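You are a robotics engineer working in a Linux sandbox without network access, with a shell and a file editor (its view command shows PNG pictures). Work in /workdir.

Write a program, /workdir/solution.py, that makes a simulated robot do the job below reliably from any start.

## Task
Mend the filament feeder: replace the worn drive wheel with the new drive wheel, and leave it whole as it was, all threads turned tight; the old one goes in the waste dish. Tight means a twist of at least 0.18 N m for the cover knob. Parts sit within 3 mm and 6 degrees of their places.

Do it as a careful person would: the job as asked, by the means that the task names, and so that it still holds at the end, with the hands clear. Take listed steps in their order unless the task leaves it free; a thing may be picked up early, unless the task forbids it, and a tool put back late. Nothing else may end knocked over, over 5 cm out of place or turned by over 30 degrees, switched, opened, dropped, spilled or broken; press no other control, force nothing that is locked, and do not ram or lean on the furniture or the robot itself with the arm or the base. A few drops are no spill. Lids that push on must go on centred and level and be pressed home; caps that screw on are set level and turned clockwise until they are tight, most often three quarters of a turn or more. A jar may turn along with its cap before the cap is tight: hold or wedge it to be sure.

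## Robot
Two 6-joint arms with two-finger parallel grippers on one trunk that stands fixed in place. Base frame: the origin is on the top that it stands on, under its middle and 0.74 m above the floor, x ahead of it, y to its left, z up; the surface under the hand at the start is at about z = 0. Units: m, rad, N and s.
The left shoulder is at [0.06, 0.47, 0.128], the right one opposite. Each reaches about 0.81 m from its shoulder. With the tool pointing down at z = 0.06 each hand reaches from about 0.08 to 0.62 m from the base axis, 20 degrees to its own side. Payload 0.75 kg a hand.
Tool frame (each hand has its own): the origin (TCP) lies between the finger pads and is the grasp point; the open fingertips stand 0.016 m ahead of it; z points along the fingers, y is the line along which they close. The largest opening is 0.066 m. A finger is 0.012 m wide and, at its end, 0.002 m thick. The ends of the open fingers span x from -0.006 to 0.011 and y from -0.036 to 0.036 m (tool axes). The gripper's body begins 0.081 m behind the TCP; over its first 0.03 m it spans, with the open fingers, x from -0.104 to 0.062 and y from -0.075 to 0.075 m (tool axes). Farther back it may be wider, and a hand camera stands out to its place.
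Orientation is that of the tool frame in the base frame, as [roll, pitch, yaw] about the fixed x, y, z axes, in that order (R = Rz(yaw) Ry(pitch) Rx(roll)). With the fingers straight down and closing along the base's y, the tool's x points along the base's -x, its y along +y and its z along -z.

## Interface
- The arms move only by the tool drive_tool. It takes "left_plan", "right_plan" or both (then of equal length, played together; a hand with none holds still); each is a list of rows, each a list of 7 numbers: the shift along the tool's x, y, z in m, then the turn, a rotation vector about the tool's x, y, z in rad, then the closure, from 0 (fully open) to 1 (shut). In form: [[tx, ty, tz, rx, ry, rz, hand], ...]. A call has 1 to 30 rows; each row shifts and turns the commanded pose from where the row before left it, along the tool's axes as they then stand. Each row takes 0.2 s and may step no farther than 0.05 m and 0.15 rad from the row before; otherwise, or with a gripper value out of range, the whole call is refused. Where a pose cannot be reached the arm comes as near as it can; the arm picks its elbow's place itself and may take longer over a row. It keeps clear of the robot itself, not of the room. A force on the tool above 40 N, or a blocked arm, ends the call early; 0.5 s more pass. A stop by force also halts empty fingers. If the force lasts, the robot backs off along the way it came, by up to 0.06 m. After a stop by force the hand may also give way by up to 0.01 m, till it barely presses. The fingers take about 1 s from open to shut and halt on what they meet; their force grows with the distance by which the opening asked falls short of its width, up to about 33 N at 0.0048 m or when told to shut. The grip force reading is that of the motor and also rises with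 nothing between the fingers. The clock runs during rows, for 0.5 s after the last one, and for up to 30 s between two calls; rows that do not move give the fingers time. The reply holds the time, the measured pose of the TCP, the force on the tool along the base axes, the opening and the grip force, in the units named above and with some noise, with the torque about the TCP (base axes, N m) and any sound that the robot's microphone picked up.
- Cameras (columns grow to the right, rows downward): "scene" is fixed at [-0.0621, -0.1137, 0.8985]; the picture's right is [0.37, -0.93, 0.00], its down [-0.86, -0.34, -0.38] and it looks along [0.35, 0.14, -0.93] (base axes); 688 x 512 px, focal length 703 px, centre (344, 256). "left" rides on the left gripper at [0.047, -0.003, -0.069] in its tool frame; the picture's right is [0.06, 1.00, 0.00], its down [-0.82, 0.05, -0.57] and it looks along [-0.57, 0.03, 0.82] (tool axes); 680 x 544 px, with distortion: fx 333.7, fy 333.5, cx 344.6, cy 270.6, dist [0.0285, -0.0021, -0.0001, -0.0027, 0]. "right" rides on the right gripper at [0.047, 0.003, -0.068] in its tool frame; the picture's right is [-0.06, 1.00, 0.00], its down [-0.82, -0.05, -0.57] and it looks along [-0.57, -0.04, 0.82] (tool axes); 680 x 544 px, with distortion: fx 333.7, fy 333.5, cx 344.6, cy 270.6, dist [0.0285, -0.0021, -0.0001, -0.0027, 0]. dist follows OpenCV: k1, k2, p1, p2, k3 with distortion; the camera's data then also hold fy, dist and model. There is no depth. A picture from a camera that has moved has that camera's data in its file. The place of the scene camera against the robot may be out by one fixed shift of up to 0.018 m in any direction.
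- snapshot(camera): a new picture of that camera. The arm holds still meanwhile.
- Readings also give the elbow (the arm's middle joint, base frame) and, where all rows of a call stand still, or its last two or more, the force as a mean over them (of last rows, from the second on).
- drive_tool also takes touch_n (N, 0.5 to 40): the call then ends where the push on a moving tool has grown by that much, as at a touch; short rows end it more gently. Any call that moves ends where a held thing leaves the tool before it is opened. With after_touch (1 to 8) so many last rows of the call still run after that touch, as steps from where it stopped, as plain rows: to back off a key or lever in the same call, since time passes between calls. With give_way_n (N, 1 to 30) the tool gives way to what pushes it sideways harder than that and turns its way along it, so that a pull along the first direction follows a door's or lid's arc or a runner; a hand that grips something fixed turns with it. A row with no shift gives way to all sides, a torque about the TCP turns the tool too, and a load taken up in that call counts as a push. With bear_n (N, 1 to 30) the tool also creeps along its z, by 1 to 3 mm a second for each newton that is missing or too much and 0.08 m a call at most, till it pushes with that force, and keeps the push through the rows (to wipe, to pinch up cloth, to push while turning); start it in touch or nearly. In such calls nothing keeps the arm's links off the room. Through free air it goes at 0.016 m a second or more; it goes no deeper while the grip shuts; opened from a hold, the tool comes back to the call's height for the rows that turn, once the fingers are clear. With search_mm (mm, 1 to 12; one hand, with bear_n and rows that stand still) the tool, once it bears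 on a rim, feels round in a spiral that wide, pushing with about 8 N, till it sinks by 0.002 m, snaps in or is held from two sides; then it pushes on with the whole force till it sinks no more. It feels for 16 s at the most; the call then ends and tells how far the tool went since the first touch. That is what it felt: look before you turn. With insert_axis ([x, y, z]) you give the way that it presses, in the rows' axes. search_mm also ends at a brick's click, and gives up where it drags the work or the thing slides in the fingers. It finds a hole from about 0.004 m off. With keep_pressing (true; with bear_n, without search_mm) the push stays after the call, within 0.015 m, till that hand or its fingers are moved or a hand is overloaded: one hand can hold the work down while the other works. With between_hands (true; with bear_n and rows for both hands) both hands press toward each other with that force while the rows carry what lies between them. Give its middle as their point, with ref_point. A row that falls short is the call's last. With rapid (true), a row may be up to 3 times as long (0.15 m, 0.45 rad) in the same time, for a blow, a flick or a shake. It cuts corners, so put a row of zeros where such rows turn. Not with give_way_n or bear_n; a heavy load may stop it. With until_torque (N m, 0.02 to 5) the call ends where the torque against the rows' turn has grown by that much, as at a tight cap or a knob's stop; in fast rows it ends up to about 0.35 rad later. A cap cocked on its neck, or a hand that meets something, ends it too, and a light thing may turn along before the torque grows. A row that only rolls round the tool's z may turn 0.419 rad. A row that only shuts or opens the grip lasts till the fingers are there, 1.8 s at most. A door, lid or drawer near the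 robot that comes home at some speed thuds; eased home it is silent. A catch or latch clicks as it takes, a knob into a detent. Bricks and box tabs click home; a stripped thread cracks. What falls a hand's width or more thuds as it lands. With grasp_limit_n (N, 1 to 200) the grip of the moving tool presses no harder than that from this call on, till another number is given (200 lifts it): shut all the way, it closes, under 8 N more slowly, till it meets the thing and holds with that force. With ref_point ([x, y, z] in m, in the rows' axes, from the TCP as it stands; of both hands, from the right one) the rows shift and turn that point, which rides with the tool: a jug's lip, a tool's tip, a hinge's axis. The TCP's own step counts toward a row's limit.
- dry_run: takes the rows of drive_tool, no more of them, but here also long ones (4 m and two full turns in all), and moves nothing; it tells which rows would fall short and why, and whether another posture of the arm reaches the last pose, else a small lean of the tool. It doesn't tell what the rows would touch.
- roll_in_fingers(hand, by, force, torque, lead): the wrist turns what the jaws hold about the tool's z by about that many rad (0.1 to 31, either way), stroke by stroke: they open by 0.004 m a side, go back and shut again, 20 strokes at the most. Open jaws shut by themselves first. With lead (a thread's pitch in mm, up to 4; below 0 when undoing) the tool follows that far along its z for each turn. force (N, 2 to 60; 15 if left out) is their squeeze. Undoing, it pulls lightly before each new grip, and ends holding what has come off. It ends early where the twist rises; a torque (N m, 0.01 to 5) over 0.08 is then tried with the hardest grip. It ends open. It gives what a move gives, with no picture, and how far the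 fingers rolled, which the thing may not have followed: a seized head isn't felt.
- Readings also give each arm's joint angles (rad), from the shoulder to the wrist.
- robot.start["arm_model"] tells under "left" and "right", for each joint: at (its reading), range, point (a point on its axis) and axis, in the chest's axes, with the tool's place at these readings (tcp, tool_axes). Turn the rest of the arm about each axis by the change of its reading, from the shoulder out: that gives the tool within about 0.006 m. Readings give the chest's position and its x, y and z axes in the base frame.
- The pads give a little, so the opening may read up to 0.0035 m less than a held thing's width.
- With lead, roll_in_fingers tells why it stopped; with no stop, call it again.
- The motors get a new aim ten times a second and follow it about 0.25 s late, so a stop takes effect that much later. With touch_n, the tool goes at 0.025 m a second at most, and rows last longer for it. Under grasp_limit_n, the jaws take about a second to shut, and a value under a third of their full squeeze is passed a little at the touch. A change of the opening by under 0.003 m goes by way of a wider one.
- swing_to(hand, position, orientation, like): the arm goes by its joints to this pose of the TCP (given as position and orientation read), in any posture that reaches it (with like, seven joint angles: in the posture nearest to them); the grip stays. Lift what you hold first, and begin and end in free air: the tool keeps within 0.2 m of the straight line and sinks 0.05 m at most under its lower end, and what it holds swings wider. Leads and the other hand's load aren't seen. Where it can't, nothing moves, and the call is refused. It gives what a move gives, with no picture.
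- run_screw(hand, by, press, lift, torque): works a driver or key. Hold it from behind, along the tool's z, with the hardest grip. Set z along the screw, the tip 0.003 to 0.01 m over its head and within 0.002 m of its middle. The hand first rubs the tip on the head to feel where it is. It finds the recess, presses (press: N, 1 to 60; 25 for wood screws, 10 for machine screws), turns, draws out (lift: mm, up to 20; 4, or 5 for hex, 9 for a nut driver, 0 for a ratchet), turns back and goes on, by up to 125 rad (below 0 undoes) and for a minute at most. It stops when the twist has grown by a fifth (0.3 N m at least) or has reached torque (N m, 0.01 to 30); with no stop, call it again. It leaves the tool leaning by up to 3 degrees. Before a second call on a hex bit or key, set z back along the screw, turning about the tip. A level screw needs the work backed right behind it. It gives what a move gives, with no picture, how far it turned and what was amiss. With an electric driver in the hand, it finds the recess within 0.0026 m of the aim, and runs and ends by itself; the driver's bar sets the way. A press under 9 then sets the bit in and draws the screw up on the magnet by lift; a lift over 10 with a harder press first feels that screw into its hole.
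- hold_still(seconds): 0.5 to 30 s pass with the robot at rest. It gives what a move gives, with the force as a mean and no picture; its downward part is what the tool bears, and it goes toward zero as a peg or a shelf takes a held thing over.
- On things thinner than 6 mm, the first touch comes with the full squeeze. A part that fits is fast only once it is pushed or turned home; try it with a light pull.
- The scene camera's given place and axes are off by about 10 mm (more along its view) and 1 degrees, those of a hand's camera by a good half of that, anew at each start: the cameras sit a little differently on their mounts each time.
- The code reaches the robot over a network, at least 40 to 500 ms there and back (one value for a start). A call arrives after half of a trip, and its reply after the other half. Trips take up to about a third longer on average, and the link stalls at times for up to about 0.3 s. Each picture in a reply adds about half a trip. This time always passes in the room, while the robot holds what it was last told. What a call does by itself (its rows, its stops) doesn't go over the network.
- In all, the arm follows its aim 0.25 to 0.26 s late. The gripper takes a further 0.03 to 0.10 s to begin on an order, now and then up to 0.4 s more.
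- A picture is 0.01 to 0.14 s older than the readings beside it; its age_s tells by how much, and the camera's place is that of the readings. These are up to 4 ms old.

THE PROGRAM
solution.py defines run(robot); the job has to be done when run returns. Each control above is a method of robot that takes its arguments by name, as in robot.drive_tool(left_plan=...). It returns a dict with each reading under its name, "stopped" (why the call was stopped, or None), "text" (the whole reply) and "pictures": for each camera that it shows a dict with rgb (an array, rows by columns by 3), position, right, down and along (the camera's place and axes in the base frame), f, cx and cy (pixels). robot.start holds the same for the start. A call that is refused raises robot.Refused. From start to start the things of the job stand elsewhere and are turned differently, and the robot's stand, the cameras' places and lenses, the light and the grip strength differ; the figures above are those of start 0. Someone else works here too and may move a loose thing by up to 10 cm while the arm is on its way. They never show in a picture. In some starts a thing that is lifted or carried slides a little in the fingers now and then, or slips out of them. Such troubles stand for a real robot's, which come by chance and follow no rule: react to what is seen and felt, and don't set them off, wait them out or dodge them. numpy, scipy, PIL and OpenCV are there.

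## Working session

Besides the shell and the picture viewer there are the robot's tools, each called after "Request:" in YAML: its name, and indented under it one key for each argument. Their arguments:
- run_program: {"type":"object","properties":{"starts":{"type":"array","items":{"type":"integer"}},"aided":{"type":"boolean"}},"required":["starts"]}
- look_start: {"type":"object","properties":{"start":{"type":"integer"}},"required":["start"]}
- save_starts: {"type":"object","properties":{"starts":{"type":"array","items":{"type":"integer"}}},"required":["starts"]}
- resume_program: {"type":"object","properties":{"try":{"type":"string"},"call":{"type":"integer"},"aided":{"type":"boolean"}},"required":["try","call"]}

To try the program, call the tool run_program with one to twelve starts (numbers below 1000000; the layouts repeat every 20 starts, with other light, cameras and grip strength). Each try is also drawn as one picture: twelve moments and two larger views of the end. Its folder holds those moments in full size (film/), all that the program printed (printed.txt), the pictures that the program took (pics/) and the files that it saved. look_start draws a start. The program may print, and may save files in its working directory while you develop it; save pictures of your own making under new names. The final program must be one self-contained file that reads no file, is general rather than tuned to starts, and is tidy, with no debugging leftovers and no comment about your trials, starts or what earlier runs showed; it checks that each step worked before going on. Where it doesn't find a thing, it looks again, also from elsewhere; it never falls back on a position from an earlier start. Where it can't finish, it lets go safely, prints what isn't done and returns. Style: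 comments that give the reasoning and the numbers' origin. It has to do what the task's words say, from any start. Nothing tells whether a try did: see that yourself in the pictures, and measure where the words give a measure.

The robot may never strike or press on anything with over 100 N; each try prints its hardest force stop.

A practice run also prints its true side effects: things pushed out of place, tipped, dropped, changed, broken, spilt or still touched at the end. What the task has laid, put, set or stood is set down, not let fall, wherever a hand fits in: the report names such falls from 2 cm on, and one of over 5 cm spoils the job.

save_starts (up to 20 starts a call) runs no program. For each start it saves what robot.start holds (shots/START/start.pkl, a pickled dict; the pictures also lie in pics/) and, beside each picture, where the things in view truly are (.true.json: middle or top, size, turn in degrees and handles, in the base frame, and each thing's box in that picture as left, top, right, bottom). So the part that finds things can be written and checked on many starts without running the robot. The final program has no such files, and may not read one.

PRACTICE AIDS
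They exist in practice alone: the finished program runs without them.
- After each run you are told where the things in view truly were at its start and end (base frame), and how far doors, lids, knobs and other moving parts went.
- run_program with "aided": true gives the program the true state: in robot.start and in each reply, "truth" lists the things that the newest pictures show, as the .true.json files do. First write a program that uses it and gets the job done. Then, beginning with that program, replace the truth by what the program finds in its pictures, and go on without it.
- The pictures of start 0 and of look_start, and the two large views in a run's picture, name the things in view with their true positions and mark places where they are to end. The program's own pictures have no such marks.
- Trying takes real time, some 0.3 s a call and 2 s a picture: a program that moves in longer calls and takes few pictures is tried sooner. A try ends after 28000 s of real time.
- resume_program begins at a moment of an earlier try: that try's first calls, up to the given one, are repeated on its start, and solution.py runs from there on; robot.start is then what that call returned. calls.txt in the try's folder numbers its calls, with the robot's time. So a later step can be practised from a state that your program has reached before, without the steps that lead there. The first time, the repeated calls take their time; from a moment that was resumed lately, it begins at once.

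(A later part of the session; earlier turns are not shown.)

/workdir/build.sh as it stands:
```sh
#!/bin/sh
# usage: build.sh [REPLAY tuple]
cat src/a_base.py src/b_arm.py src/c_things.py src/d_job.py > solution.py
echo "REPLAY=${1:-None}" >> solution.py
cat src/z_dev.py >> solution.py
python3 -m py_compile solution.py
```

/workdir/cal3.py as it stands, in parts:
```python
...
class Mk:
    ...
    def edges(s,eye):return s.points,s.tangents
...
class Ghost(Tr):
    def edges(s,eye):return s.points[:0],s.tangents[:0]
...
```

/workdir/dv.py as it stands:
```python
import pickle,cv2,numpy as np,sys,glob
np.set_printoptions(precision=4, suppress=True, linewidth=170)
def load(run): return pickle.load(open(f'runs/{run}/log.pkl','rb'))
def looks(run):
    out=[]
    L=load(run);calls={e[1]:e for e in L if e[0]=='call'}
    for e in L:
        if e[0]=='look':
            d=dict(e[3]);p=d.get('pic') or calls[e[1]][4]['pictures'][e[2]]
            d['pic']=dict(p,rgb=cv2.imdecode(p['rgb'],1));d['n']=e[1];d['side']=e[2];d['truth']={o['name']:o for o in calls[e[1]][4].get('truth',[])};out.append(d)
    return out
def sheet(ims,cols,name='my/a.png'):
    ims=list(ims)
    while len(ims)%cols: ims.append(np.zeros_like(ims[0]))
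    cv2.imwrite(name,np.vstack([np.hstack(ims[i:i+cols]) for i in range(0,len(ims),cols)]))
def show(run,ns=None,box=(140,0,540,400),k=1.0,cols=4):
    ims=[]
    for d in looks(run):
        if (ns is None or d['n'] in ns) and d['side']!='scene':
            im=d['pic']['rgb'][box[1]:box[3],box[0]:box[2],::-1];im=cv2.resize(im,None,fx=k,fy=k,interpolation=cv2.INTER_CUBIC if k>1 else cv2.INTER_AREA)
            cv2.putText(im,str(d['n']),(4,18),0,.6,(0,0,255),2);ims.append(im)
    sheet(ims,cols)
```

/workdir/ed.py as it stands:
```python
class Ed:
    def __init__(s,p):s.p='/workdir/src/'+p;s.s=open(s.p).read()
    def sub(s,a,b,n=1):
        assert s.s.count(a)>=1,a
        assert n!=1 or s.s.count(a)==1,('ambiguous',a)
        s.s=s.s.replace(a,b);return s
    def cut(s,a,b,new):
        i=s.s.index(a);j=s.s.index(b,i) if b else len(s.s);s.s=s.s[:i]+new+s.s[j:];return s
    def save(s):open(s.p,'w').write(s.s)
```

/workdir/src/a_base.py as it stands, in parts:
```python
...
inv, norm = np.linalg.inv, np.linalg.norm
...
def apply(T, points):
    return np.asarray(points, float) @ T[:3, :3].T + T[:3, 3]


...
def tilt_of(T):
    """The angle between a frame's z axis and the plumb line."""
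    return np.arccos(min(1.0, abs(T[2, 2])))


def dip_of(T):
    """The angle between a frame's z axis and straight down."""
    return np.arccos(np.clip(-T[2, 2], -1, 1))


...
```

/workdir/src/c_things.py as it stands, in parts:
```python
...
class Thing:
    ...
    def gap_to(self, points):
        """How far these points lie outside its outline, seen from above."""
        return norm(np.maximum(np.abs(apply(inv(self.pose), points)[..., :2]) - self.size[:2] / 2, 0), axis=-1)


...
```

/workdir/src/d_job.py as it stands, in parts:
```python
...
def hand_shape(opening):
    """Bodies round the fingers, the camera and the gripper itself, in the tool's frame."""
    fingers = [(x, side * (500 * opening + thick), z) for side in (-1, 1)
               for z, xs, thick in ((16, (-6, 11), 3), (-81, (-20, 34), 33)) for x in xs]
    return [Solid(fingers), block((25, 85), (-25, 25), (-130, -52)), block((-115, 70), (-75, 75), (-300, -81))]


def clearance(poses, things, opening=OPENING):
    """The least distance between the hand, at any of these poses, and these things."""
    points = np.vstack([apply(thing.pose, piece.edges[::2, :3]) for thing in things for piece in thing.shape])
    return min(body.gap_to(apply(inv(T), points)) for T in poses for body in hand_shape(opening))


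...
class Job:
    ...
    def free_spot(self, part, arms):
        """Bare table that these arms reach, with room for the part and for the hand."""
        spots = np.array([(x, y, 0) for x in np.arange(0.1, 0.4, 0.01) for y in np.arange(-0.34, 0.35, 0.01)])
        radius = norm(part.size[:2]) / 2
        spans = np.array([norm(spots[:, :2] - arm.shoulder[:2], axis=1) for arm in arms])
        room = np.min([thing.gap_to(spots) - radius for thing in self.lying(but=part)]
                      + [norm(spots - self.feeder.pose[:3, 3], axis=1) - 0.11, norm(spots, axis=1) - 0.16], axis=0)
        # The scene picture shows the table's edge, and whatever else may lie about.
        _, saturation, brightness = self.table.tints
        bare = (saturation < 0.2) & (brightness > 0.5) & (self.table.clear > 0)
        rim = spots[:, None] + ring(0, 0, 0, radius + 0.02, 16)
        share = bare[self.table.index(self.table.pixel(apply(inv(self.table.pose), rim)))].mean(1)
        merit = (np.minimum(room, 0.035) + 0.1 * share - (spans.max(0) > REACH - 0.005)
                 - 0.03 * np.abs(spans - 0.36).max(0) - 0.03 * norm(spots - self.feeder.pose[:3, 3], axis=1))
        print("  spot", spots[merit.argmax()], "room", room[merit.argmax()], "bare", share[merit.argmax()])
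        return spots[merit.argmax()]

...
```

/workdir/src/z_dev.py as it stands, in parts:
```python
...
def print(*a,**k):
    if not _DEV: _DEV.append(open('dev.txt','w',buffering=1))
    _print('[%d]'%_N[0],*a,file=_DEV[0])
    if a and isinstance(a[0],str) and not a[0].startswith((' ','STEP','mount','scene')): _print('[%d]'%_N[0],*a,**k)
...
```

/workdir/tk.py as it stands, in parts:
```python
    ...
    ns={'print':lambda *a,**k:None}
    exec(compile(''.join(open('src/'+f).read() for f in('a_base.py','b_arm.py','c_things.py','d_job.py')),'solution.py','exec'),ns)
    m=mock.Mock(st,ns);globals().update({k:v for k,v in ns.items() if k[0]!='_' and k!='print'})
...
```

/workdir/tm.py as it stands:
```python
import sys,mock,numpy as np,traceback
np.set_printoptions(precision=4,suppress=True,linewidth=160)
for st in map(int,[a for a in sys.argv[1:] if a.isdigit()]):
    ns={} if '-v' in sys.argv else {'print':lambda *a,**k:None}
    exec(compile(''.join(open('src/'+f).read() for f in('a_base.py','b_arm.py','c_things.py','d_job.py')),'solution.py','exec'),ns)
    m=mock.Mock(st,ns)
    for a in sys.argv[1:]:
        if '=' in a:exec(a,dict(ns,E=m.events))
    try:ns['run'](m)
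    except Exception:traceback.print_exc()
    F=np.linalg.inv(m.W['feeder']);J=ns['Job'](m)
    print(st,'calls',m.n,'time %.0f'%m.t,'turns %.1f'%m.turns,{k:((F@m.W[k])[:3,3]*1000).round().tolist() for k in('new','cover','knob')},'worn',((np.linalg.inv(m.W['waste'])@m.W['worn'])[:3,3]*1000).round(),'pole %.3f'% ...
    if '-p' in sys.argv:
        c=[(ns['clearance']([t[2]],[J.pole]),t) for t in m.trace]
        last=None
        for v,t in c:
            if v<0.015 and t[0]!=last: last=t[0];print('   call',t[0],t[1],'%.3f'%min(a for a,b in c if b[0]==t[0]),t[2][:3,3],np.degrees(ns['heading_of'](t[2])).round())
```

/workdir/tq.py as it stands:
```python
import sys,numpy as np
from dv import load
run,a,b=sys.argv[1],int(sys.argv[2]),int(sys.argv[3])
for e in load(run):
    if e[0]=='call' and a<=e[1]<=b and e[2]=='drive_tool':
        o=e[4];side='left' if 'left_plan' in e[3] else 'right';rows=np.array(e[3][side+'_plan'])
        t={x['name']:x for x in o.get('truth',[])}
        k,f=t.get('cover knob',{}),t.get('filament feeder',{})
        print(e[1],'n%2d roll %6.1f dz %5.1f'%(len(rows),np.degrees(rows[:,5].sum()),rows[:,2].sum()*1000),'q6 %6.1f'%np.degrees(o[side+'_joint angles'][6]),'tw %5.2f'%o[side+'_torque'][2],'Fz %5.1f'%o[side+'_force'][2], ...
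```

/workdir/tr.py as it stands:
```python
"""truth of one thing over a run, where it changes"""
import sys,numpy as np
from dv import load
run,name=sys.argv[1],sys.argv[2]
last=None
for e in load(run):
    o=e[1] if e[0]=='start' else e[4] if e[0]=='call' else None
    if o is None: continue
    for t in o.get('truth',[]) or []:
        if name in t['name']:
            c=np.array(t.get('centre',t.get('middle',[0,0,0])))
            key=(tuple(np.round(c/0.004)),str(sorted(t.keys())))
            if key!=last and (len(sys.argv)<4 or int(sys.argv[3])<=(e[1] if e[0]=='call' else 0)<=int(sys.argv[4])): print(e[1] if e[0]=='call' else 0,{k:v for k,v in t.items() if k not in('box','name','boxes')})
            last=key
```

```bash
cd /workdir; cat >> tk.py <<'E'
    if len(sys.argv)==2:
        for t in P:
            c=clearance([t[2]],[j.feeder],k.opening)
            if c<0.003: print(t[0],'%.3f'%c,t[2][:3,3],round(np.degrees(tilt_of(t[2]))),[round(b.gap_to(apply(inv(t[2]),np.vstack([apply(j.feeder.pose,p.edges[::2,:3]) for p in j.feeder.shape]))),3) for b in hand_shape(k.opening)])
E
sed -i 's/^    try:$/    b0=j.best_grip\n    def bg(p):\n        g=b0(p)\n        if len(sys.argv)==2:\n            for h in p.grips:\n                for l in(-LEAN,-LEAN\/2,LEAN\/2,LEAN):\n                    T=p.grasp(p.pose,h,l)\n                    if tilt_of(T)<LEAN+.1: print(round(np.degrees(h)),round(np.degrees(l)),round(np.degrees(dip_of(inv(p.pose)@T))),"room %.3f strain %.2f"%(clearance(approach(T),j.lying(but=p),p.opening),a.strain(T)))\n        return g\n    j.best_grip=bg\n    try:/' tk.py; python3 tk.py 0
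```

```text
0 -15 105 room 0.030 strain 1.33
0 15 75 room -0.010 strain 1.29
36 -30 120 room 0.025 strain 0.77
36 -15 105 room 0.025 strain 0.69
36 15 75 room -0.010 strain 0.68
36 30 60 room -0.035 strain 0.76
180 -15 75 room -0.007 strain 1.26
180 15 105 room 0.029 strain 1.29
216 -30 60 room -0.024 strain 0.74
216 -15 75 room -0.003 strain 0.65
216 15 105 room 0.025 strain 0.65
216 30 120 room 0.025 strain 0.72
0 left [(4, 105), (4, 60)] low 0.031 pole 0.111 dishes 0.011 feeder -0.004 []
28 0.001 [0.233 0.056 0.111] 45 [np.float64(0.001), np.float64(0.057), np.float64(0.082)]
28 0.001 [0.233 0.056 0.111] 45 [np.float64(0.001), np.float64(0.057), np.float64(0.082)]
29 -0.004 [0.229 0.054 0.107] 45 [np.float64(-0.004), np.float64(0.054), np.float64(0.076)]
29 -0.004 [0.229 0.054 0.107] 45 [np.float64(-0.004), np.float64(0.054), np.float64(0.076)]
30 -0.004 [0.229 0.054 0.107] 45 [np.float64(-0.004), np.float64(0.054), np.float64(0.076)]
30 -0.004 [0.229 0.054 0.107] 45 [np.float64(-0.004), np.float64(0.054), np.float64(0.076)]
31 -0.003 [0.229 0.054 0.11 ] 45 [np.float64(-0.003), np.float64(0.056), np.float64(0.078)]
31 -0.001 [0.229 0.054 0.112] 45 [np.float64(-0.001), np.float64(0.057), np.float64(0.08)]
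31 -0.001 [0.229 0.054 0.112] 45 [np.float64(-0.001), np.float64(0.057), np.float64(0.08)]
32 0.000 [0.229 0.054 0.114] 45 [np.float64(0.0), np.float64(0.059), np.float64(0.081)]
32 0.003 [0.229 0.054 0.117] 45 [np.float64(0.003), np.float64(0.061), np.float64(0.083)]
32 0.003 [0.229 0.054 0.117] 45 [np.float64(0.003), np.float64(0.061), np.float64(0.083)]
```

```bash
cd /workdir; cat > e5.py <<'E'
from ed import Ed
d=Ed('d_job.py')
d.sub('''        merit = (np.minimum(room, 0.035) + 0.1 * share''','''        wanted = 0.035 if dip_of(self.in_hand) < 1 else 0.1     # more for a hand that will lean
        merit = (np.minimum(room, wanted) + 0.1 * share''')
d.save()
E
python3 e5.py; time python3 tk.py $(seq 0 19) 2>&1 | tail -30
```

```text
0 left [(4, 106), (7, 30)] low 0.026 pole 0.116 dishes 0.026 feeder -0.004 []
1 right [(4, 105), (6, 31)] low 0.030 pole 0.041 dishes 0.023 feeder -0.005 []
2 right [(3, 105), (7, 30)] low 0.026 pole 0.040 dishes 0.023 feeder -0.004 []
3 right [(4, 105), (6, 30)] low 0.026 pole 0.047 dishes 0.019 feeder -0.004 []
4 left [(4, 105), (5, 45)] low 0.031 pole 0.057 dishes 0.030 feeder -0.005 []
5 left [(4, 105), (4, 45)] low 0.031 pole 0.037 dishes 0.033 feeder -0.005 []
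6 right [(4, 105), (6, 30)] low 0.026 pole 0.056 dishes 0.019 feeder -0.004 []
7 right [(4, 105), (7, 30)] low 0.031 pole 0.044 dishes 0.029 feeder -0.004 []
8 right [(4, 105), (4, 45)] low 0.031 pole 0.024 dishes 0.067 feeder -0.004 []
9 right [(4, 105), (5, 45)] low 0.031 pole 0.150 dishes 0.062 feeder -0.005 []
10 right [(4, 105), (5, 45)] low 0.031 pole 0.053 dishes 0.037 feeder -0.005 []
11 left [(4, 105), (6, 30)] low 0.026 pole 0.088 dishes 0.036 feeder -0.005 []
12 right [(4, 105), (6, 30)] low 0.026 pole 0.044 dishes 0.013 feeder -0.005 [('joint limit', 23, 'right', array([1.08, 0.89, 0.53, 0.19, 2.2 , 0.42])), ('joint limit', 23, 'right', array([1.06, 0.89, 0.53, 0.25, 2.2 , 0.52]))]
13 right [(4, 105), (6, 31)] low 0.031 pole 0.047 dishes 0.025 feeder -0.005 []
14 right [(4, 105), (6, 30)] low 0.026 pole 0.039 dishes 0.021 feeder -0.004 []
15 right [(4, 105), (6, 30)] low 0.026 pole 0.050 dishes 0.017 feeder -0.004 []
16 right [(4, 105), (6, 30)] low 0.029 pole 0.047 dishes 0.016 feeder -0.005 []
17 right [(4, 105), (4, 45)] low 0.031 pole 0.015 dishes 0.033 feeder -0.004 []
18 right [(4, 105), (6, 31)] low 0.031 pole 0.111 dishes 0.021 feeder -0.005 [('joint limit', 23, 'right', array([0.94, 0.89, 0.53, 0.19, 2.2 , 0.4 ])), ('joint limit', 23, 'right', array([0.92, 0.89, 0.53, 0.24, 2.2 , 0.5 ]))]
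19 right [(4, 105), (6, 30)] low 0.026 pole 0.044 dishes 0.018 feeder -0.005 []
real	0m29.111s
user	0m29.047s
sys	0m0.200s
```

```bash
cd /workdir; python3 tm.py 0 8 19 | grep -v Trouble; ./build.sh "('035_start409',432)"
```

```text
0 calls 431 time 602 turns 6.0 {'new': [-1.0, -1.0, 60.0], 'cover': [0.0, 1.0, 78.0], 'knob': [0.0, -20.0, 86.0]} worn [1. 1. 4.] pole 0.029 []
8 calls 547 time 732 turns 6.0 {'new': [-0.0, 1.0, 60.0], 'cover': [-0.0, 0.0, 78.0], 'knob': [0.0, -20.0, 86.0]} worn [2. 2. 4.] pole 0.003 []
19 calls 425 time 584 turns 6.0 {'new': [0.0, -1.0, 60.0], 'cover': [1.0, -0.0, 78.0], 'knob': [-0.0, -20.0, 86.0]} worn [ 1. -0.  4.] pole 0.076 []
```

Request:
resume_program:
  try: "035_start409"
  call: 432
  aided: true

```text
start 409: the program ran to its end; ended at 1343 s after 418 calls; force stops 0; side effects: none; picture: runs/038_start409/film.png
truly, at the start (base frame, m): filament feeder middle [0.346, -0.071, 0.05], turned 90.0 degrees; new drive wheel middle [0.157, 0.015, 0.008], turned 85.0 degrees; feeder cover middle [0.347, -0.071, 0.082], turned 90.0 degrees; cover knob middle [0.367, -0.071, 0.092], turned 90.0 degrees; worn drive wheel middle [0.346, -0.071, 0.068], turned 90.0 degrees; waste top [0.232, -0.277, 0.004], turned 65.0 degrees; spares dish middle [0.329, 0.188, 0.007], turned 80.0 degrees; waste dish middle [0.232, -0.277, 0.011], turned 65.0 degrees
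truly, at the end (base frame, m): filament feeder middle [0.352, -0.086, 0.05], turned 80.0 degrees; new drive wheel middle [0.352, -0.086, 0.068], turned 74.0 degrees; feeder cover middle [0.353, -0.086, 0.082], turned 79.0 degrees; cover knob middle [0.372, -0.09, 0.092], turned 163.0 degrees; worn drive wheel middle [0.235, -0.283, 0.012], turned 165.0 degrees; waste top [0.232, -0.277, 0.004], turned 65.0 degrees; waste dish middle [0.232, -0.277, 0.011], turned 65.0 degrees; spares dish middle [0.329, 0.188, 0.007], turned 80.0 degrees
[514] Trouble: the knob is not where it was.
[850] Done.
```

```bash
cd /workdir; grep -v "seated\|feeder False\|centred" runs/038_start409/dev.txt | head -120; python3 tr.py 038_start409 knob 480 720 | cut -c1-120 | awk 'NR%2==1'
```

```text
[432] STEP knob on its seat
[437]   feeder True 0.91 [-1.88 -0.79 -0.54 -0.65  1.03  0.02]
[439]   feeder True 0.91 [-0.13  0.05  0.04 -0.05 -0.02 -0.15]
[485]   feeder True 0.91 [5.13 2.28 7.11 0.48 0.   0.39]
[487]   feeder True 0.90 [-0.31  0.06  0.23  0.02  0.08 -0.06]
[490]   grasp miss [228.  45.] [-0.47 -0.68 -1.62  0.02 -0.22 -0.08]
[491]   width 0.0256
[491]   offset [-0.5   0.45 -0.  ] [ 0. -0.] 0.0
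[492]   pulled [ 0.2   0.4   1.8  -3.71  4.66 -4.49] 0.0256 [0.8, 2.7, -7.7]
[493]   in hand knob 0.97 [-0.28  0.22  0.93  1.71  0.74 -3.08]
[494]   pulled [ 0.1  -0.4  12.   -2.84  1.2   3.82] 0.0256 [-1.7, -0.5, -5.8]
[495]   in hand knob 0.96 [ 0.01 -0.02 -0.02  0.02 -0.05 -0.06]
[495]   offset [-0.32  0.58 12.19] [-1.04  0.05] 3.6
[496]   pulled [-0.9  -0.8  21.2   1.66 -1.42  9.16] 0.0256 [-2.1, -0.3, -6.8]
[497]   in hand knob 0.97 [-0.01 -0.05 -0.16  0.2  -0.42  0.19]
[497]   offset [-0.49  1.15 21.11] [-0.82  0.33] 3.7
[498]   spot [ 0.4  -0.33  0.  ] room 0.10188044863023371 bare 1.0
[503]   in hand knob 0.99 [-0.97  0.04  1.34  2.87  5.22  2.73]
[503]   red 0.0
[510]   set down [ 0.4  -0.34  0.01] 11.8
[514]   sight knob 0.48 [-2.83 -6.36 -4.59  3.54  2.65  2.34]
[514] Trouble: the knob is not where it was.
[516] STEP knob on the table
[520]   sight knob 0.47 [-10.5   -3.91 -16.97  66.2   92.55  42.31]
[520]    try 0.93 [ 391.1  -338.92    5.49] 90 -8 0.93
[520]   sight knob 0.93 [ -14.96    4.1   -11.81 -127.75  -70.84  -63.54]
[525]    try 0.90 [ 401.4  -337.47    7.06] 88 2 1.0
[525]   sight knob 0.90 [10.29  1.44  1.82  1.26  2.53  0.13]
[527]    try 0.96 [ 399.77 -338.13    8.68] 90 2 0.98
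[527]   sight knob 0.96 [-1.6  -0.64  1.33 -2.13 -1.26 -0.33]
[529]    try 0.95 [ 399.69 -338.33    8.91] 90 0 0.98
[529]   sight knob 0.95 [-0.08 -0.2   0.27 -0.09  0.86  0.01]
[530]   grasp miss [288.  30.] [-0.46 -0.02 -1.05  0.13  0.18 -0.06]
[531]   width 0.0256
[531] STEP knob in the hand
[532]   spot [ 0.4  -0.33  0.  ] room 0.10188352048909527 bare 1.0
[537]   in hand knob 0.97 [-0.09 -0.39  0.85  0.89  1.97  0.45]
[537]   red 0.0
[545]   set down [ 0.4  -0.33 -0.  ] 12.6
[549]    try 0.95 [ 402.52 -332.83    2.87] 0 -4 0.96
[549]   sight knob 0.95 [ 0.39 -2.98 -3.78 -0.04  0.15  1.14]
[549] STEP knob on the table
[553]    try 0.99 [ 396.35 -334.89    0.15] 0 -8 0.91
[553]    try 0.98 [ 396.27 -334.75   -0.56] 0 -3 0.91
[553]   sight knob 0.99 [ -6.21  -2.06  -2.72  -0.08   0.23 -35.1 ]
[557]    try 0.99 [ 397.17 -335.13   -0.66] 1 -1 0.93
[557]   sight knob 0.99 [ 0.8  -0.3  -0.81 -0.5  -0.08 -0.63]
[559]    try 0.96 [ 397.54 -335.05   -0.74] 1 0 0.93
[559]   sight knob 0.96 [ 0.37 -0.04 -0.08 -0.5   0.1  -0.09]
[561]    try 0.98 [ 397.9  -334.7    -0.94] 1 0 0.93
[561]   sight knob 0.98 [ 0.35  0.22 -0.2  -0.62 -0.01 -0.17]
[562]   grasp miss [252.   0.] [ 0.7   0.73 -0.18  0.1   0.15  0.14]
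[563]   width 0.0252
[563] STEP knob in the hand
[567]   in hand knob 0.94 [ 0.13 -0.04  0.23  0.51  0.88 -0.27]
[567]   feeder True 0.92 [-4.81 -3.4  -7.   -0.76 -0.03  0.15]
[567]   offset [ 2.4 -5.1 51.4] [0.54 0.46] 72.1
[569]   in hand knob 0.97 [-0.03  0.01  0.05 -0.01 -0.01  0.03]
[569]   feeder True 0.80 [ 0.7   0.58 -0.2   0.09 -0.4  -0.48]
[569]   offset [-0.2  -1.93 29.09] [ 0.51 -0.36] 72.4
[571]   in hand knob 0.95 [ 0.14  0.01 -0.15 -0.07  0.21 -0.1 ]
[571]   offset [ 0.4   0.01 23.15] [-0.13 -0.2 ] 72.0
[573]   in hand knob 0.98 [ 0.06 -0.02 -0.06  0.12  0.07  0.15]
[573]   offset [-0.94  1.67 19.4 ] [ 0.64 -0.61] 71.9
[575]   in hand knob 0.97 [ 0.    0.02 -0.01 -0.09  0.   -0.06]
[575]   offset [ 0.92  0.45 18.19] [ 0.53 -0.64] 71.7
[577]   in hand knob 0.95 [ 0.01  0.02 -0.   -0.08  0.05 -0.04]
[577]   offset [ 0.5   0.14 17.64] [ 0.17 -0.33] 71.5
[588]   in hand knob 0.87 [ 0.04  0.   -0.02 -0.15  0.4  -0.25]
[588]   offset [ 1.01 -0.66 -0.34] [-0.24 -0.21] 72.0
[592] STEP knob on its seat
[597]   feeder True 0.87 [-0.65  0.11  0.22  0.1   0.25  0.29]
[599]   feeder True 0.88 [-0.33  0.09 -0.12 -0.03  0.01 -0.05]
[643]   feeder True 0.89 [ 5.58  2.89  7.58  0.61 -0.02  0.06]
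[645]   feeder True 0.87 [-0.58 -0.53 -0.42 -0.13  0.11  0.06]
[648]   grasp miss [228.  45.] [-0.06  0.38  1.15 -0.23  0.17  0.24]
[649]   width 0.0252
[649]   offset [-0.02  0.02  0.  ] [ 0. -0.] 0.0
[650]   pulled [ 0.2  -0.2   2.6  -6.93  5.1  -3.8 ] 0.0252 [-0.5, 1.3, -5.2]
[651]   in hand knob 0.93 [ 0.67 -0.06  0.62 -2.77  0.32  3.34]
[652]   pulled [ 0.1  -0.2   7.9  -1.34  1.24 -3.87] 0.0252 [-2.0, -1.1, -6.9]
[653]   in hand knob 0.93 [ 0.01 -0.06  0.03  0.14  0.11  0.21]
[653]   offset [0.42 0.57 7.85] [ 0.27 -0.81] -4.7
[654]   pulled [ 0.5  -0.2  20.3  -1.55 -1.29  3.99] 0.0252 [-1.3, -0.5, -5.9]
[655]   in hand knob 0.94 [-0.02  0.07 -0.02 -0.21 -0.16 -0.22]
[655]   offset [ 0.65 -0.09 20.38] [ 0.16 -0.34] -4.4
[656]   spot [ 0.4  -0.33  0.  ] room 0.10183529080007647 bare 1.0
[661]   in hand knob 0.93 [-0.25  0.01  0.4   0.12 -0.35  0.1 ]
[661]   red 0.0
[668]   set down [ 0.4  -0.34  0.01] 10.6
[672]    try 0.99 [ 401.87 -331.19    9.71] 89 -5 0.97
[672]   sight knob 0.99 [-0.53 -0.14 -6.63 14.07  4.13  1.4 ]
[677]    try 0.99 [ 392.42 -342.77    2.56] 89 -7 0.95
[677]   sight knob 0.99 [ -9.53 -11.61  -7.08  -1.1    1.24  -0.73]
[679]    try 0.97 [ 394.11 -342.73    2.56] 89 0 0.96
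[679]   sight knob 0.97 [ 1.71  0.04 -0.    0.04 -0.13  0.16]
[681]    try 0.97 [ 394.37 -342.25    2.91] 89 0 0.95
[681]   sight knob 0.97 [ 0.22  0.47  0.35 -0.02  0.13 -0.3 ]
[682]   grasp miss [288. -30.] [-1.99 -0.96 -1.64 -0.41  0.57  0.12]
[683]   width 0.0256
[683] STEP knob in the hand
[684]   spot [ 0.4  -0.33  0.  ] room 0.10186039103609673 bare 1.0
[688]   in hand knob 0.96 [ 0.06  0.08 -0.31 -1.87  0.37  0.4 ]
[688]   red 0.0
[696]   set down [ 0.4  -0.33  0.  ] 9.0
[700]    try 1.00 [ 402.93 -330.55    4.06] 0 -3 0.89
[700]   sight knob 1.00 [ 0.49  0.18 -2.59  0.01  0.   -1.72]
[700] STEP knob on the table
[705]    try 0.98 [ 396.36 -331.88    0.16] 0 -8 0.92
[705]    try 0.98 [ 396.3  -331.76   -0.36] 0 -4 0.92
[705]   sight knob 0.98 [ -6.59  -1.33  -3.9    0.25   0.15 107.86]
[709]    try 0.99 [ 396.92 -332.21   -0.43] 0 -1 0.93
[709]   sight knob 0.99 [ 0.53 -0.37 -0.59 -0.36 -0.04 -0.66]
[711]    try 0.97 [ 397.43 -331.92   -0.38] 0 0 0.93
[711]   sight knob 0.97 [ 0.51  0.19  0.05 -0.48  0.01  0.02]
[713]    try 0.98 [ 397.73 -332.33   -0.38] 1 0 0.93
[713]   sight knob 0.98 [ 0.28 -0.54  0.   -0.61  0.14  0.01]
[714]   grasp miss [288.   0.] [-0.04 -0.54  0.29  0.17 -0.16  0.07]
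[715]   width 0.0252
[715] STEP knob in the hand
492 {'centre': [0.366, -0.077, 0.094], 'size': [0.027, 0.027, 0.013], 'yaw': -78.0, 'tilt': 180, 'foot_top_z': [0.088, 0
496 {'centre': [0.365, -0.077, 0.114], 'size': [0.027, 0.027, 0.013], 'yaw': -78.0, 'tilt': 180, 'foot_top_z': [0.107, 0
498 {'centre': [0.366, -0.077, 0.115], 'size': [0.027, 0.027, 0.013], 'yaw': -78.0, 'tilt': 180, 'foot_top_z': [0.109, 0
500 {'centre': [0.397, -0.306, 0.141], 'size': [0.027, 0.027, 0.013], 'yaw': 30.0, 'tilt': 111, 'foot_top_z': [0.121, 0.
502 {'centre': [0.396, -0.326, 0.052], 'size': [0.027, 0.027, 0.013], 'yaw': 37.0, 'tilt': 104, 'foot_top_z': [0.032, 0.
505 {'centre': [0.396, -0.334, 0.022], 'size': [0.027, 0.027, 0.013], 'yaw': 48.0, 'tilt': 104, 'foot_top_z': [0.002, 0.
508 {'centre': [0.395, -0.333, 0.015], 'size': [0.027, 0.027, 0.013], 'yaw': 48.0, 'tilt': 104, 'foot_top_z': [-0.005, 0
531 {'centre': [0.394, -0.338, 0.013], 'size': [0.027, 0.027, 0.013], 'yaw': 28.0, 'tilt': 90, 'foot_top_z': [-0.003, 0.
534 {'centre': [0.4, -0.332, 0.138], 'size': [0.027, 0.027, 0.013], 'yaw': -123.0, 'tilt': 144, 'foot_top_z': [0.122, 0.
536 {'centre': [0.398, -0.333, 0.051], 'size': [0.027, 0.027, 0.013], 'yaw': -101.0, 'tilt': 152, 'foot_top_z': [0.036, 
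539 {'centre': [0.396, -0.331, 0.02], 'size': [0.027, 0.027, 0.013], 'yaw': -101.0, 'tilt': 152, 'foot_top_z': [0.006, 0
542 {'centre': [0.396, -0.332, 0.012], 'size': [0.027, 0.027, 0.013], 'yaw': -101.0, 'tilt': 151, 'foot_top_z': [-0.002,
547 {'centre': [0.398, -0.334, 0.007], 'size': [0.027, 0.027, 0.013], 'yaw': -96.0, 'tilt': 180, 'foot_top_z': [0.0, 0.0
564 {'centre': [0.397, -0.334, 0.142], 'size': [0.027, 0.027, 0.013], 'yaw': -96.0, 'tilt': 179, 'foot_top_z': [0.135, 0
566 {'centre': [0.371, -0.075, 0.144], 'size': [0.027, 0.027, 0.013], 'yaw': -81.0, 'tilt': 179, 'foot_top_z': [0.138, 0
568 {'centre': [0.368, -0.077, 0.122], 'size': [0.027, 0.027, 0.013], 'yaw': -81.0, 'tilt': 180, 'foot_top_z': [0.116, 0
572 {'centre': [0.365, -0.078, 0.112], 'size': [0.027, 0.027, 0.013], 'yaw': -81.0, 'tilt': 180, 'foot_top_z': [0.106, 0
578 {'centre': [0.366, -0.076, 0.109], 'size': [0.027, 0.027, 0.013], 'yaw': -82.0, 'tilt': 179, 'foot_top_z': [0.103, 0
581 {'centre': [0.367, -0.076, 0.102], 'size': [0.027, 0.027, 0.013], 'yaw': -82.0, 'tilt': 180, 'foot_top_z': [0.095, 0
585 {'centre': [0.366, -0.077, 0.093], 'size': [0.027, 0.027, 0.013], 'yaw': -82.0, 'tilt': 180, 'foot_top_z': [0.086, 0
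608 {'centre': [0.367, -0.077, 0.093], 'size': [0.027, 0.027, 0.013], 'yaw': 98.0, 'tilt': 180, 'foot_top_z': [0.086, 0.
635 {'centre': [0.367, -0.077, 0.093], 'size': [0.027, 0.027, 0.013], 'yaw': -82.0, 'tilt': 180, 'foot_top_z': [0.086, 0
652 {'centre': [0.367, -0.077, 0.1], 'size': [0.027, 0.027, 0.013], 'yaw': -87.0, 'tilt': 179, 'foot_top_z': [0.093, 0.1
657 {'centre': [0.368, -0.076, 0.134], 'size': [0.027, 0.027, 0.013], 'yaw': -86.0, 'tilt': 179, 'foot_top_z': [0.127, 0
659 {'centre': [0.396, -0.332, 0.14], 'size': [0.027, 0.027, 0.013], 'yaw': 32.0, 'tilt': 104, 'foot_top_z': [0.12, 0.16
662 {'centre': [0.396, -0.33, 0.021], 'size': [0.027, 0.027, 0.013], 'yaw': 33.0, 'tilt': 104, 'foot_top_z': [0.001, 0.0
666 {'centre': [0.395, -0.33, 0.014], 'size': [0.027, 0.027, 0.013], 'yaw': 34.0, 'tilt': 104, 'foot_top_z': [-0.006, 0.
669 {'centre': [0.398, -0.332, 0.013], 'size': [0.027, 0.027, 0.013], 'yaw': 22.0, 'tilt': 90, 'foot_top_z': [-0.006, 0.
685 {'centre': [0.396, -0.338, 0.149], 'size': [0.027, 0.027, 0.013], 'yaw': 22.0, 'tilt': 90, 'foot_top_z': [0.13, 0.16
687 {'centre': [0.397, -0.331, 0.051], 'size': [0.027, 0.027, 0.013], 'yaw': -4.0, 'tilt': 31, 'foot_top_z': [0.036, 0.0
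690 {'centre': [0.394, -0.331, 0.02], 'size': [0.027, 0.027, 0.013], 'yaw': -4.0, 'tilt': 31, 'foot_top_z': [0.005, 0.03
693 {'centre': [0.396, -0.33, 0.013], 'size': [0.027, 0.027, 0.013], 'yaw': -4.0, 'tilt': 31, 'foot_top_z': [-0.002, 0.0
696 {'centre': [0.397, -0.33, 0.011], 'size': [0.027, 0.027, 0.013], 'yaw': -5.0, 'tilt': 23, 'foot_top_z': [-0.002, 0.0
698 {'centre': [0.398, -0.331, 0.007], 'size': [0.027, 0.027, 0.013], 'yaw': -8.0, 'tilt': 0, 'foot_top_z': [0.0, 0.013]
717 {'centre': [0.371, -0.076, 0.138], 'size': [0.027, 0.027, 0.013], 'yaw': 11.0, 'tilt': 1, 'foot_top_z': [0.131, 0.14
720 {'centre': [0.367, -0.077, 0.124], 'size': [0.027, 0.027, 0.013], 'yaw': 11.0, 'tilt': 0, 'foot_top_z': [0.118, 0.13
```

```bash
cd /workdir; tail -42 runs/038_start409/dev.txt; python3 tq.py 038_start409 805 850
```

```text
[788]   seated knob 0.97 [ 0.25 -0.27  3.42] [-0.15 -0.27] 5.7
[789]   centred [ 0.29 -0.28  0.44 -0.23 -0.18  0.26]
[794]   feeder False 0.90 [ 0.77 -0.58  0.08  0.02  0.01 -0.84]
[794]   seated knob 0.99 [ 0.27 -0.15  2.83] [-0.18 -0.23] 7.1
[794]   centred [-0.09 -0.76  0.45 -0.17 -0.07 -0.76]
[799]   feeder False 0.91 [ 1.02 -1.2   0.12 -0.07  0.04 -1.45]
[799]   seated knob 1.00 [ 0.22 -0.09  2.26] [-0.21 -0.34] 9.0
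[799]   centred [-0.93  0.05  0.8  -0.25  0.03 -0.84]
[804]   feeder False 0.91 [ 0.07 -0.43  0.09 -0.09 -0.   -0.46]
[804]   seated knob 0.99 [ 0.12 -0.17  1.97] [-0.1  -0.15] 10.1
[804]   centred [-0.98  0.51  1.1  -0.25 -0.14 -1.91]
[809]   feeder False 0.91 [ 0.18 -0.66  0.01 -0.08  0.04 -0.55]
[809]   seated knob 1.00 [ 0.07 -0.14  1.44] [-0.1  -0.32] 10.9
[812]   centred [-0.99  0.34 -2.28 -0.24 -0.21  0.51]
[817]   feeder False 0.89 [ 0.49 -1.33 -0.11 -0.12  0.06 -1.25]
[817]   seated knob 1.00 [-0.02 -0.09  0.98] [ 0.01 -0.42] 12.2
[818]   centred [-0.53 -0.56 -1.21  0.08 -0.24  0.21]
[823]   feeder False 0.83 [-0.41 -1.51 -0.04 -0.07  0.03 -2.85]
[823]   feeder wide 0.83 [-0.41 -1.51 -0.04 -0.07  0.03 -2.85]
[823]   seated knob 1.00 [-0.09 -0.13  0.49] [-0.1  -0.43] 15.0
[823]   centred [-1.    0.35  1.12 -0.03  0.08 -0.33]
[828]   feeder False 0.85 [ 0.26 -0.87 -0.23 -0.08  0.03 -0.69]
[828]   seated knob 1.00 [-0.12 -0.22  0.14] [-0.04 -0.3 ] 16.3
[830]   centred [ 0.04 -0.06 -0.7  -0.08  0.2   0.19]
[832]    > stopped in row 4 (right hand): the torque grew by the amount asked; the commanded pose is now the measured one
[834]   feeder False 0.85 [-0.01 -0.47  0.27 -0.07  0.08  0.02]
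[834]   seated knob 0.98 [ 0.13 -0.08 -0.21] [ 0.21 -0.39] -0.5
[834]   centred [ 0.13  0.29 -0.81 -0.21  0.61  0.23]
[836]   pressed [3.5, 4.0, 21.5] -0.06 0.0256
[837]    > stopped in row 22 (right hand): the torque grew by the amount asked; the commanded pose is now the measured one
[837]   final True 27.2 -0.09 [-1.0, 0.5, 0.4]
[841]   feeder False 0.87 [-0.   -0.02 -0.02 -0.11  0.05  0.07]
[841]   seated knob 0.96 [-0.03 -0.19 -0.07] [-0.11 -0.21] 19.3
[841]   turned 16.2
[842]   centred [-0.64 -0.18 -2.13 -0.12  0.1   0.08]
[844]   pressed [-3.9, -5.7, 16.3] -0.02 0.026
[845]    > stopped in row 15 (right hand): the torque grew by the amount asked; the commanded pose is now the measured one
[845]   final True 17.5 -0.02 [-0.7, 1.0, 0.6]
[848]   feeder False 0.83 [ 0.04 -0.52 -0.14 -0.1   0.03 -0.42]
[848]   seated knob 0.94 [ 0.1  -0.2  -0.12] [-0.18 -0.07] 18.4
[848]   turned 0.9
[850] Done.
805 n 2 roll    0.0 dz   0.0 q6  -78.6 tw  0.01 Fz   0.7 w 0.0256 g 32.1 knob-feeder -249.0 feeder 85.0 
806 n 9 roll  180.0 dz   0.0 q6  100.7 tw  0.06 Fz   0.0 w 0.0256 g 31.9 knob-feeder -69.0 feeder 85.0 
807 n 2 roll    0.0 dz   0.0 q6  101.5 tw  0.01 Fz  -3.7 w 0.0388 g 0.0 knob-feeder -69.0 feeder 85.0 
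808 n 9 roll -180.0 dz   0.0 q6  -78.4 tw  0.00 Fz  -0.6 w 0.0388 g 0.0 knob-feeder -69.0 feeder 85.0 
810 n 2 roll   -1.7 dz   2.5 q6  -80.4 tw -0.05 Fz   2.7 w 0.0388 g 0.1 knob-feeder -69.0 feeder 85.0 
811 n 2 roll   -0.4 dz  -4.6 q6  -80.7 tw  0.02 Fz  -3.8 w 0.0388 g 0.1 knob-feeder -69.0 feeder 85.0 
812 n 2 roll   -0.2 dz   6.4 q6  -80.8 tw -0.04 Fz   0.3 w 0.0388 g 0.0 knob-feeder -69.0 feeder 85.0 
813 n 2 roll    0.0 dz   0.0 q6  -80.8 tw  0.03 Fz   0.1 w 0.0256 g 31.8 knob-feeder -68.0 feeder 84.0 
814 n30 roll  180.0 dz   0.0 q6   99.2 tw  0.01 Fz  -0.9 w 0.0256 g 32.6 knob-feeder -247.0 feeder 83.0 
815 n 2 roll    0.0 dz   0.0 q6   99.4 tw  0.01 Fz  -0.3 w 0.0388 g 0.0 knob-feeder -247.0 feeder 83.0 
816 n 9 roll -180.0 dz   0.0 q6  -80.4 tw -0.03 Fz   0.6 w 0.0388 g 0.0 knob-feeder -247.0 feeder 83.0 
818 n 2 roll    0.5 dz -11.3 q6  -80.9 tw  0.00 Fz   0.6 w 0.0388 g 0.0 knob-feeder -247.0 feeder 83.0 
819 n 2 roll    0.0 dz   0.0 q6  -80.6 tw  0.01 Fz  -0.8 w 0.0256 g 32.4 knob-feeder -247.0 feeder 83.0 
820 n30 roll  180.0 dz   0.0 q6   98.9 tw  0.08 Fz   0.1 w 0.0256 g 32.4 knob-feeder -65.0 feeder 81.0 
821 n 2 roll    0.0 dz   0.0 q6   99.3 tw  0.05 Fz  -3.7 w 0.0388 g 0.0 knob-feeder -65.0 feeder 81.0 
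822 n 9 roll -180.0 dz   0.0 q6  -80.4 tw -0.02 Fz  -4.7 w 0.0388 g 0.1 knob-feeder -65.0 feeder 81.0 
824 n 2 roll    0.0 dz   0.0 q6  -80.5 tw  0.01 Fz   0.3 w 0.0256 g 32.3 knob-feeder -65.0 feeder 81.0 
825 n30 roll  180.0 dz   0.0 q6   99.1 tw  0.03 Fz  -3.4 w 0.0256 g 31.9 knob-feeder -243.0 feeder 80.0 
826 n 2 roll    0.0 dz   0.0 q6   99.3 tw  0.06 Fz  -2.7 w 0.0384 g 0.0 knob-feeder -243.0 feeder 80.0 
827 n 9 roll -180.0 dz   0.0 q6  -80.3 tw -0.04 Fz  -2.9 w 0.0384 g 0.0 knob-feeder -243.0 feeder 80.0 
829 n 2 roll   -1.1 dz  18.3 q6  -81.7 tw -0.02 Fz   4.7 w 0.0384 g 0.2 knob-feeder -243.0 feeder 80.0 
830 n 2 roll    0.4 dz   0.7 q6  -81.9 tw  0.02 Fz  -0.3 w 0.0384 g 0.1 knob-feeder -243.0 feeder 80.0 
831 n 2 roll    0.0 dz   0.0 q6  -81.9 tw  0.00 Fz   2.0 w 0.0256 g 32.2 knob-feeder -243.0 feeder 80.0 
832 n30 roll  180.0 dz   0.0 q6  -64.8 tw -0.15 Fz   1.8 w 0.0256 g 32.2 knob-feeder 100.0 feeder 80.0 stopped in row 4 (right hand): the torque grew by the amount
833 n 2 roll    0.0 dz   0.0 q6  -65.2 tw -0.01 Fz   1.1 w 0.0388 g 0.1 knob-feeder 100.0 feeder 80.0 
835 n 2 roll    0.0 dz   0.0 q6  -65.2 tw  0.04 Fz  -0.8 w 0.0256 g 31.3 knob-feeder 100.0 feeder 80.0 
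836 n 2 roll   -0.3 dz  19.1 q6  -65.3 tw -0.06 Fz  21.5 w 0.0256 g 32.0 knob-feeder 100.0 feeder 80.0 
837 n24 roll   31.5 dz   0.0 q6  -38.1 tw -0.09 Fz   0.4 w 0.0252 g 32.2 knob-feeder 84.0 feeder 80.0 stopped in row 22 (right hand): the torque grew by the amoun
838 n 2 roll   -0.0 dz   0.0 q6  -38.1 tw -0.08 Fz   0.1 w 0.0252 g 32.5 knob-feeder 84.0 feeder 80.0 
839 n 2 roll    0.0 dz   0.0 q6  -38.6 tw -0.02 Fz  -0.5 w 0.0380 g 0.1 knob-feeder 84.0 feeder 80.0 
840 n 3 roll  -36.0 dz   0.0 q6  -74.3 tw -0.01 Fz   0.2 w 0.0380 g 0.1 knob-feeder 84.0 feeder 80.0 
842 n 3 roll  -10.8 dz -13.5 q6  -84.8 tw -0.01 Fz  -5.4 w 0.0380 g 0.1 knob-feeder 84.0 feeder 80.0 
843 n 2 roll    0.0 dz   0.0 q6  -84.7 tw -0.08 Fz  -6.5 w 0.0256 g 31.5 knob-feeder 84.0 feeder 80.0 
844 n 2 roll    0.4 dz  29.5 q6  -84.6 tw -0.02 Fz  16.3 w 0.0260 g 31.9 knob-feeder 84.0 feeder 80.0 
845 n24 roll   31.5 dz   0.0 q6  -67.2 tw -0.02 Fz   0.6 w 0.0252 g 31.7 knob-feeder 83.0 feeder 80.0 stopped in row 15 (right hand): the torque grew by the amoun
846 n 2 roll   -0.0 dz   0.0 q6  -67.2 tw -0.02 Fz   0.3 w 0.0252 g 32.0 knob-feeder 83.0 feeder 80.0 
847 n 2 roll    0.0 dz   0.0 q6  -67.7 tw -0.03 Fz   0.2 w 0.0380 g 0.1 knob-feeder 83.0 feeder 80.0 
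849 n 3 roll   -0.3 dz -57.4 q6  -67.7 tw -0.02 Fz  -6.2 w 0.0380 g 0.0 knob-feeder 83.0 feeder 80.0 
850 n12 roll   71.0 dz -21.3 q6  -49.3 tw  0.00 Fz   2.0 w 0.0380 g 0.1 knob-feeder 83.0 feeder 80.0 
```

```bash
cd /workdir; cat > fd.py <<'E'
"""feeder drift and tightening per run"""
import sys,glob,re,numpy as np
from dv import load
for r in sorted(sum((glob.glob('runs/'+a+'*') for a in sys.argv[1:]),[])):
    L=load(r[5:]);F=[]
    for e in L:
        o=e[1] if e[0]=='start' else e[4] if e[0]=='call' else {}
        F+=[(t['centre'][:2],t['yaw']) for t in o.get('truth',[]) or [] if t['name']=='filament feeder']
    txt=open(r+'/dev.txt').read()
    d=np.array([(1000*np.hypot(*(np.array(p)-F[0][0])),(y-F[0][1]+180)%360-180) for p,y in F]) if F else np.zeros((1,2))
    print(r[5:],'end %.0f mm %.0f deg'%tuple(d[-1]),'max %.0f %.0f'%tuple(abs(d).max(0)),re.findall(r'final (\w+) ([-\d.]+)',txt),re.findall(r'turned ([-\d.]+)',txt))
E
python3 fd.py 034 027 035_start400 035_start403 035_start406 035_start414 035_start417
```

```text
Traceback (most recent call last):
  File "/workdir/fd.py", line 9, in <module>
    txt=open(r+'/dev.txt').read()
        ~~~~^^^^^^^^^^^^^^
FileNotFoundError: [Errno 2] No such file or directory: 'runs/027_start201/dev.txt'
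```

```bash
cd /workdir; sed -i "s|txt=open(r+'/dev.txt').read()|txt=open((glob.glob(r+'/dev.txt')+[r+'/printed.txt'])[0]).read()|" fd.py; python3 fd.py 034 027 035_start400 035_start403 035_start406 035_start414 035_start417
```

```text
027_start201 end 7 mm 12 deg max 7 12 [('False', '16.1'), ('True', '3.1')] ['15.3', '3.0']
027_start204 end 6 mm 5 deg max 7 5 [('False', '-15.4'), ('True', '-10.6'), ('True', '-14.6')] ['9.7', '4.8', '0.8']
027_start205 end 3 mm 2 deg max 3 3 [] []
027_start206 end 8 mm 7 deg max 8 7 [('True', '14.8'), ('True', '2.4')] ['14.0', '2.2']
027_start208 end 10 mm 12 deg max 10 12 [] []
027_start209 end 13 mm 1 deg max 13 4 [('True', '15.6'), ('True', '16.8'), ('True', '5.7')] ['14.9', '6.1', '0.3']
027_start212 end 1 mm 2 deg max 1 2 [] []
027_start214 end 11 mm 4 deg max 11 4 [('False', '15.1'), ('True', '7.4')] ['11.5', '3.0']
027_start215 end 10 mm 5 deg max 10 6 [('True', '14.5'), ('True', '6.5')] ['13.5', '0.5']
027_start216 end 1 mm 1 deg max 1 1 [] []
027_start217 end 11 mm -10 deg max 11 12 [('False', '15.7'), ('True', '14.8'), ('True', '15.7')] ['10.7', '10.4', '0.8']
027_start219 end 5 mm 8 deg max 9 12 [('True', '15.1'), ('True', '16.4'), ('True', '7.4')] ['14.7', '8.6', '0.3']
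034_start300 end 12 mm 1 deg max 15 22 [('False', '-15.4'), ('False', '-15.9'), ('False', '-16.1'), ('False', '-15.5'), ('False', '-15.6'), ('True', '-15.6')] ['6.1', '2.7', '0.6', '0.8', '0.7', '0.6']
034_start301 end 12 mm 3 deg max 12 5 [('False', '15.4'), ('True', '16.6')] ['14.7', '1.2']
034_start302 end 9 mm -2 deg max 9 4 [('False', '15.8'), ('False', '17.5'), ('True', '2.8')] ['15.5', '3.7', '0.1']
034_start303 end 11 mm -2 deg max 11 2 [('False', '15.4'), ('False', '15.6'), ('True', '6.6'), ('False', '16.1'), ('False', '16.7'), ('False', '16.4'), ('False', '16.8'), ('False', '16.1'), ('False', '16.3'), ('False', '15.9'), ('True', '15.4')] ['10.9', '1.3', '3.8', '0.5', '2.7', '0.5', '0.4', '0.3', '0.4', '0.5', '0.5']
034_start307 end 6 mm -2 deg max 6 3 [('True', '15.6'), ('True', '3.2')] ['14.9', '2.9']
034_start308 end 10 mm -4 deg max 10 5 [('False', '15.7'), ('True', '5.9'), ('True', '1.1')] ['15.3', '5.6', '0.6']
034_start310 end 8 mm 6 deg max 8 6 [('False', '15.3'), ('True', '13.0'), ('True', '7.1')] ['9.1', '7.9', '0.8']
034_start311 end 4 mm -4 deg max 5 4 [('True', '-15.5'), ('True', '-16.6'), ('True', '-4.9')] ['15.0', '10.4', '0.0']
034_start312 end 2 mm -1 deg max 4 4 [('False', '15.9'), ('True', '5.0'), ('True', '2.3')] ['13.9', '3.7', '1.7']
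034_start313 end 7 mm -4 deg max 7 5 [('True', '15.5'), ('True', '2.1')] ['15.4', '1.2']
034_start316 end 12 mm 5 deg max 12 8 [('True', '15.4'), ('True', '3.2')] ['14.1', '1.9']
034_start318 end 8 mm 0 deg max 8 4 [('False', '15.8'), ('False', '15.9'), ('False', '15.7'), ('False', '15.9'), ('False', '16.2'), ('False', '15.9'), ('True', '15.7')] ['9.8', '6.4', '0.8', '0.9', '0.8', '0.8', '0.8']
035_start400 end 4 mm -4 deg max 4 4 [('True', '-17.3'), ('True', '-6.5')] ['16.2', '0.3']
035_start403 end 8 mm -1 deg max 8 5 [('False', '30.4'), ('True', '21.2')] ['12.5', '3.1']
035_start406 end 3 mm 1 deg max 3 2 [('False', '30.2'), ('True', '2.2')] ['14.2', '2.0']
035_start414 end 9 mm 7 deg max 9 7 [('False', '30.7'), ('True', '1.4')] ['18.2', '0.4']
035_start417 end 4 mm 1 deg max 4 2 [('True', '28.9'), ('True', '28.4'), ('True', '17.9')] ['9.3', '3.7', '0.7']
```

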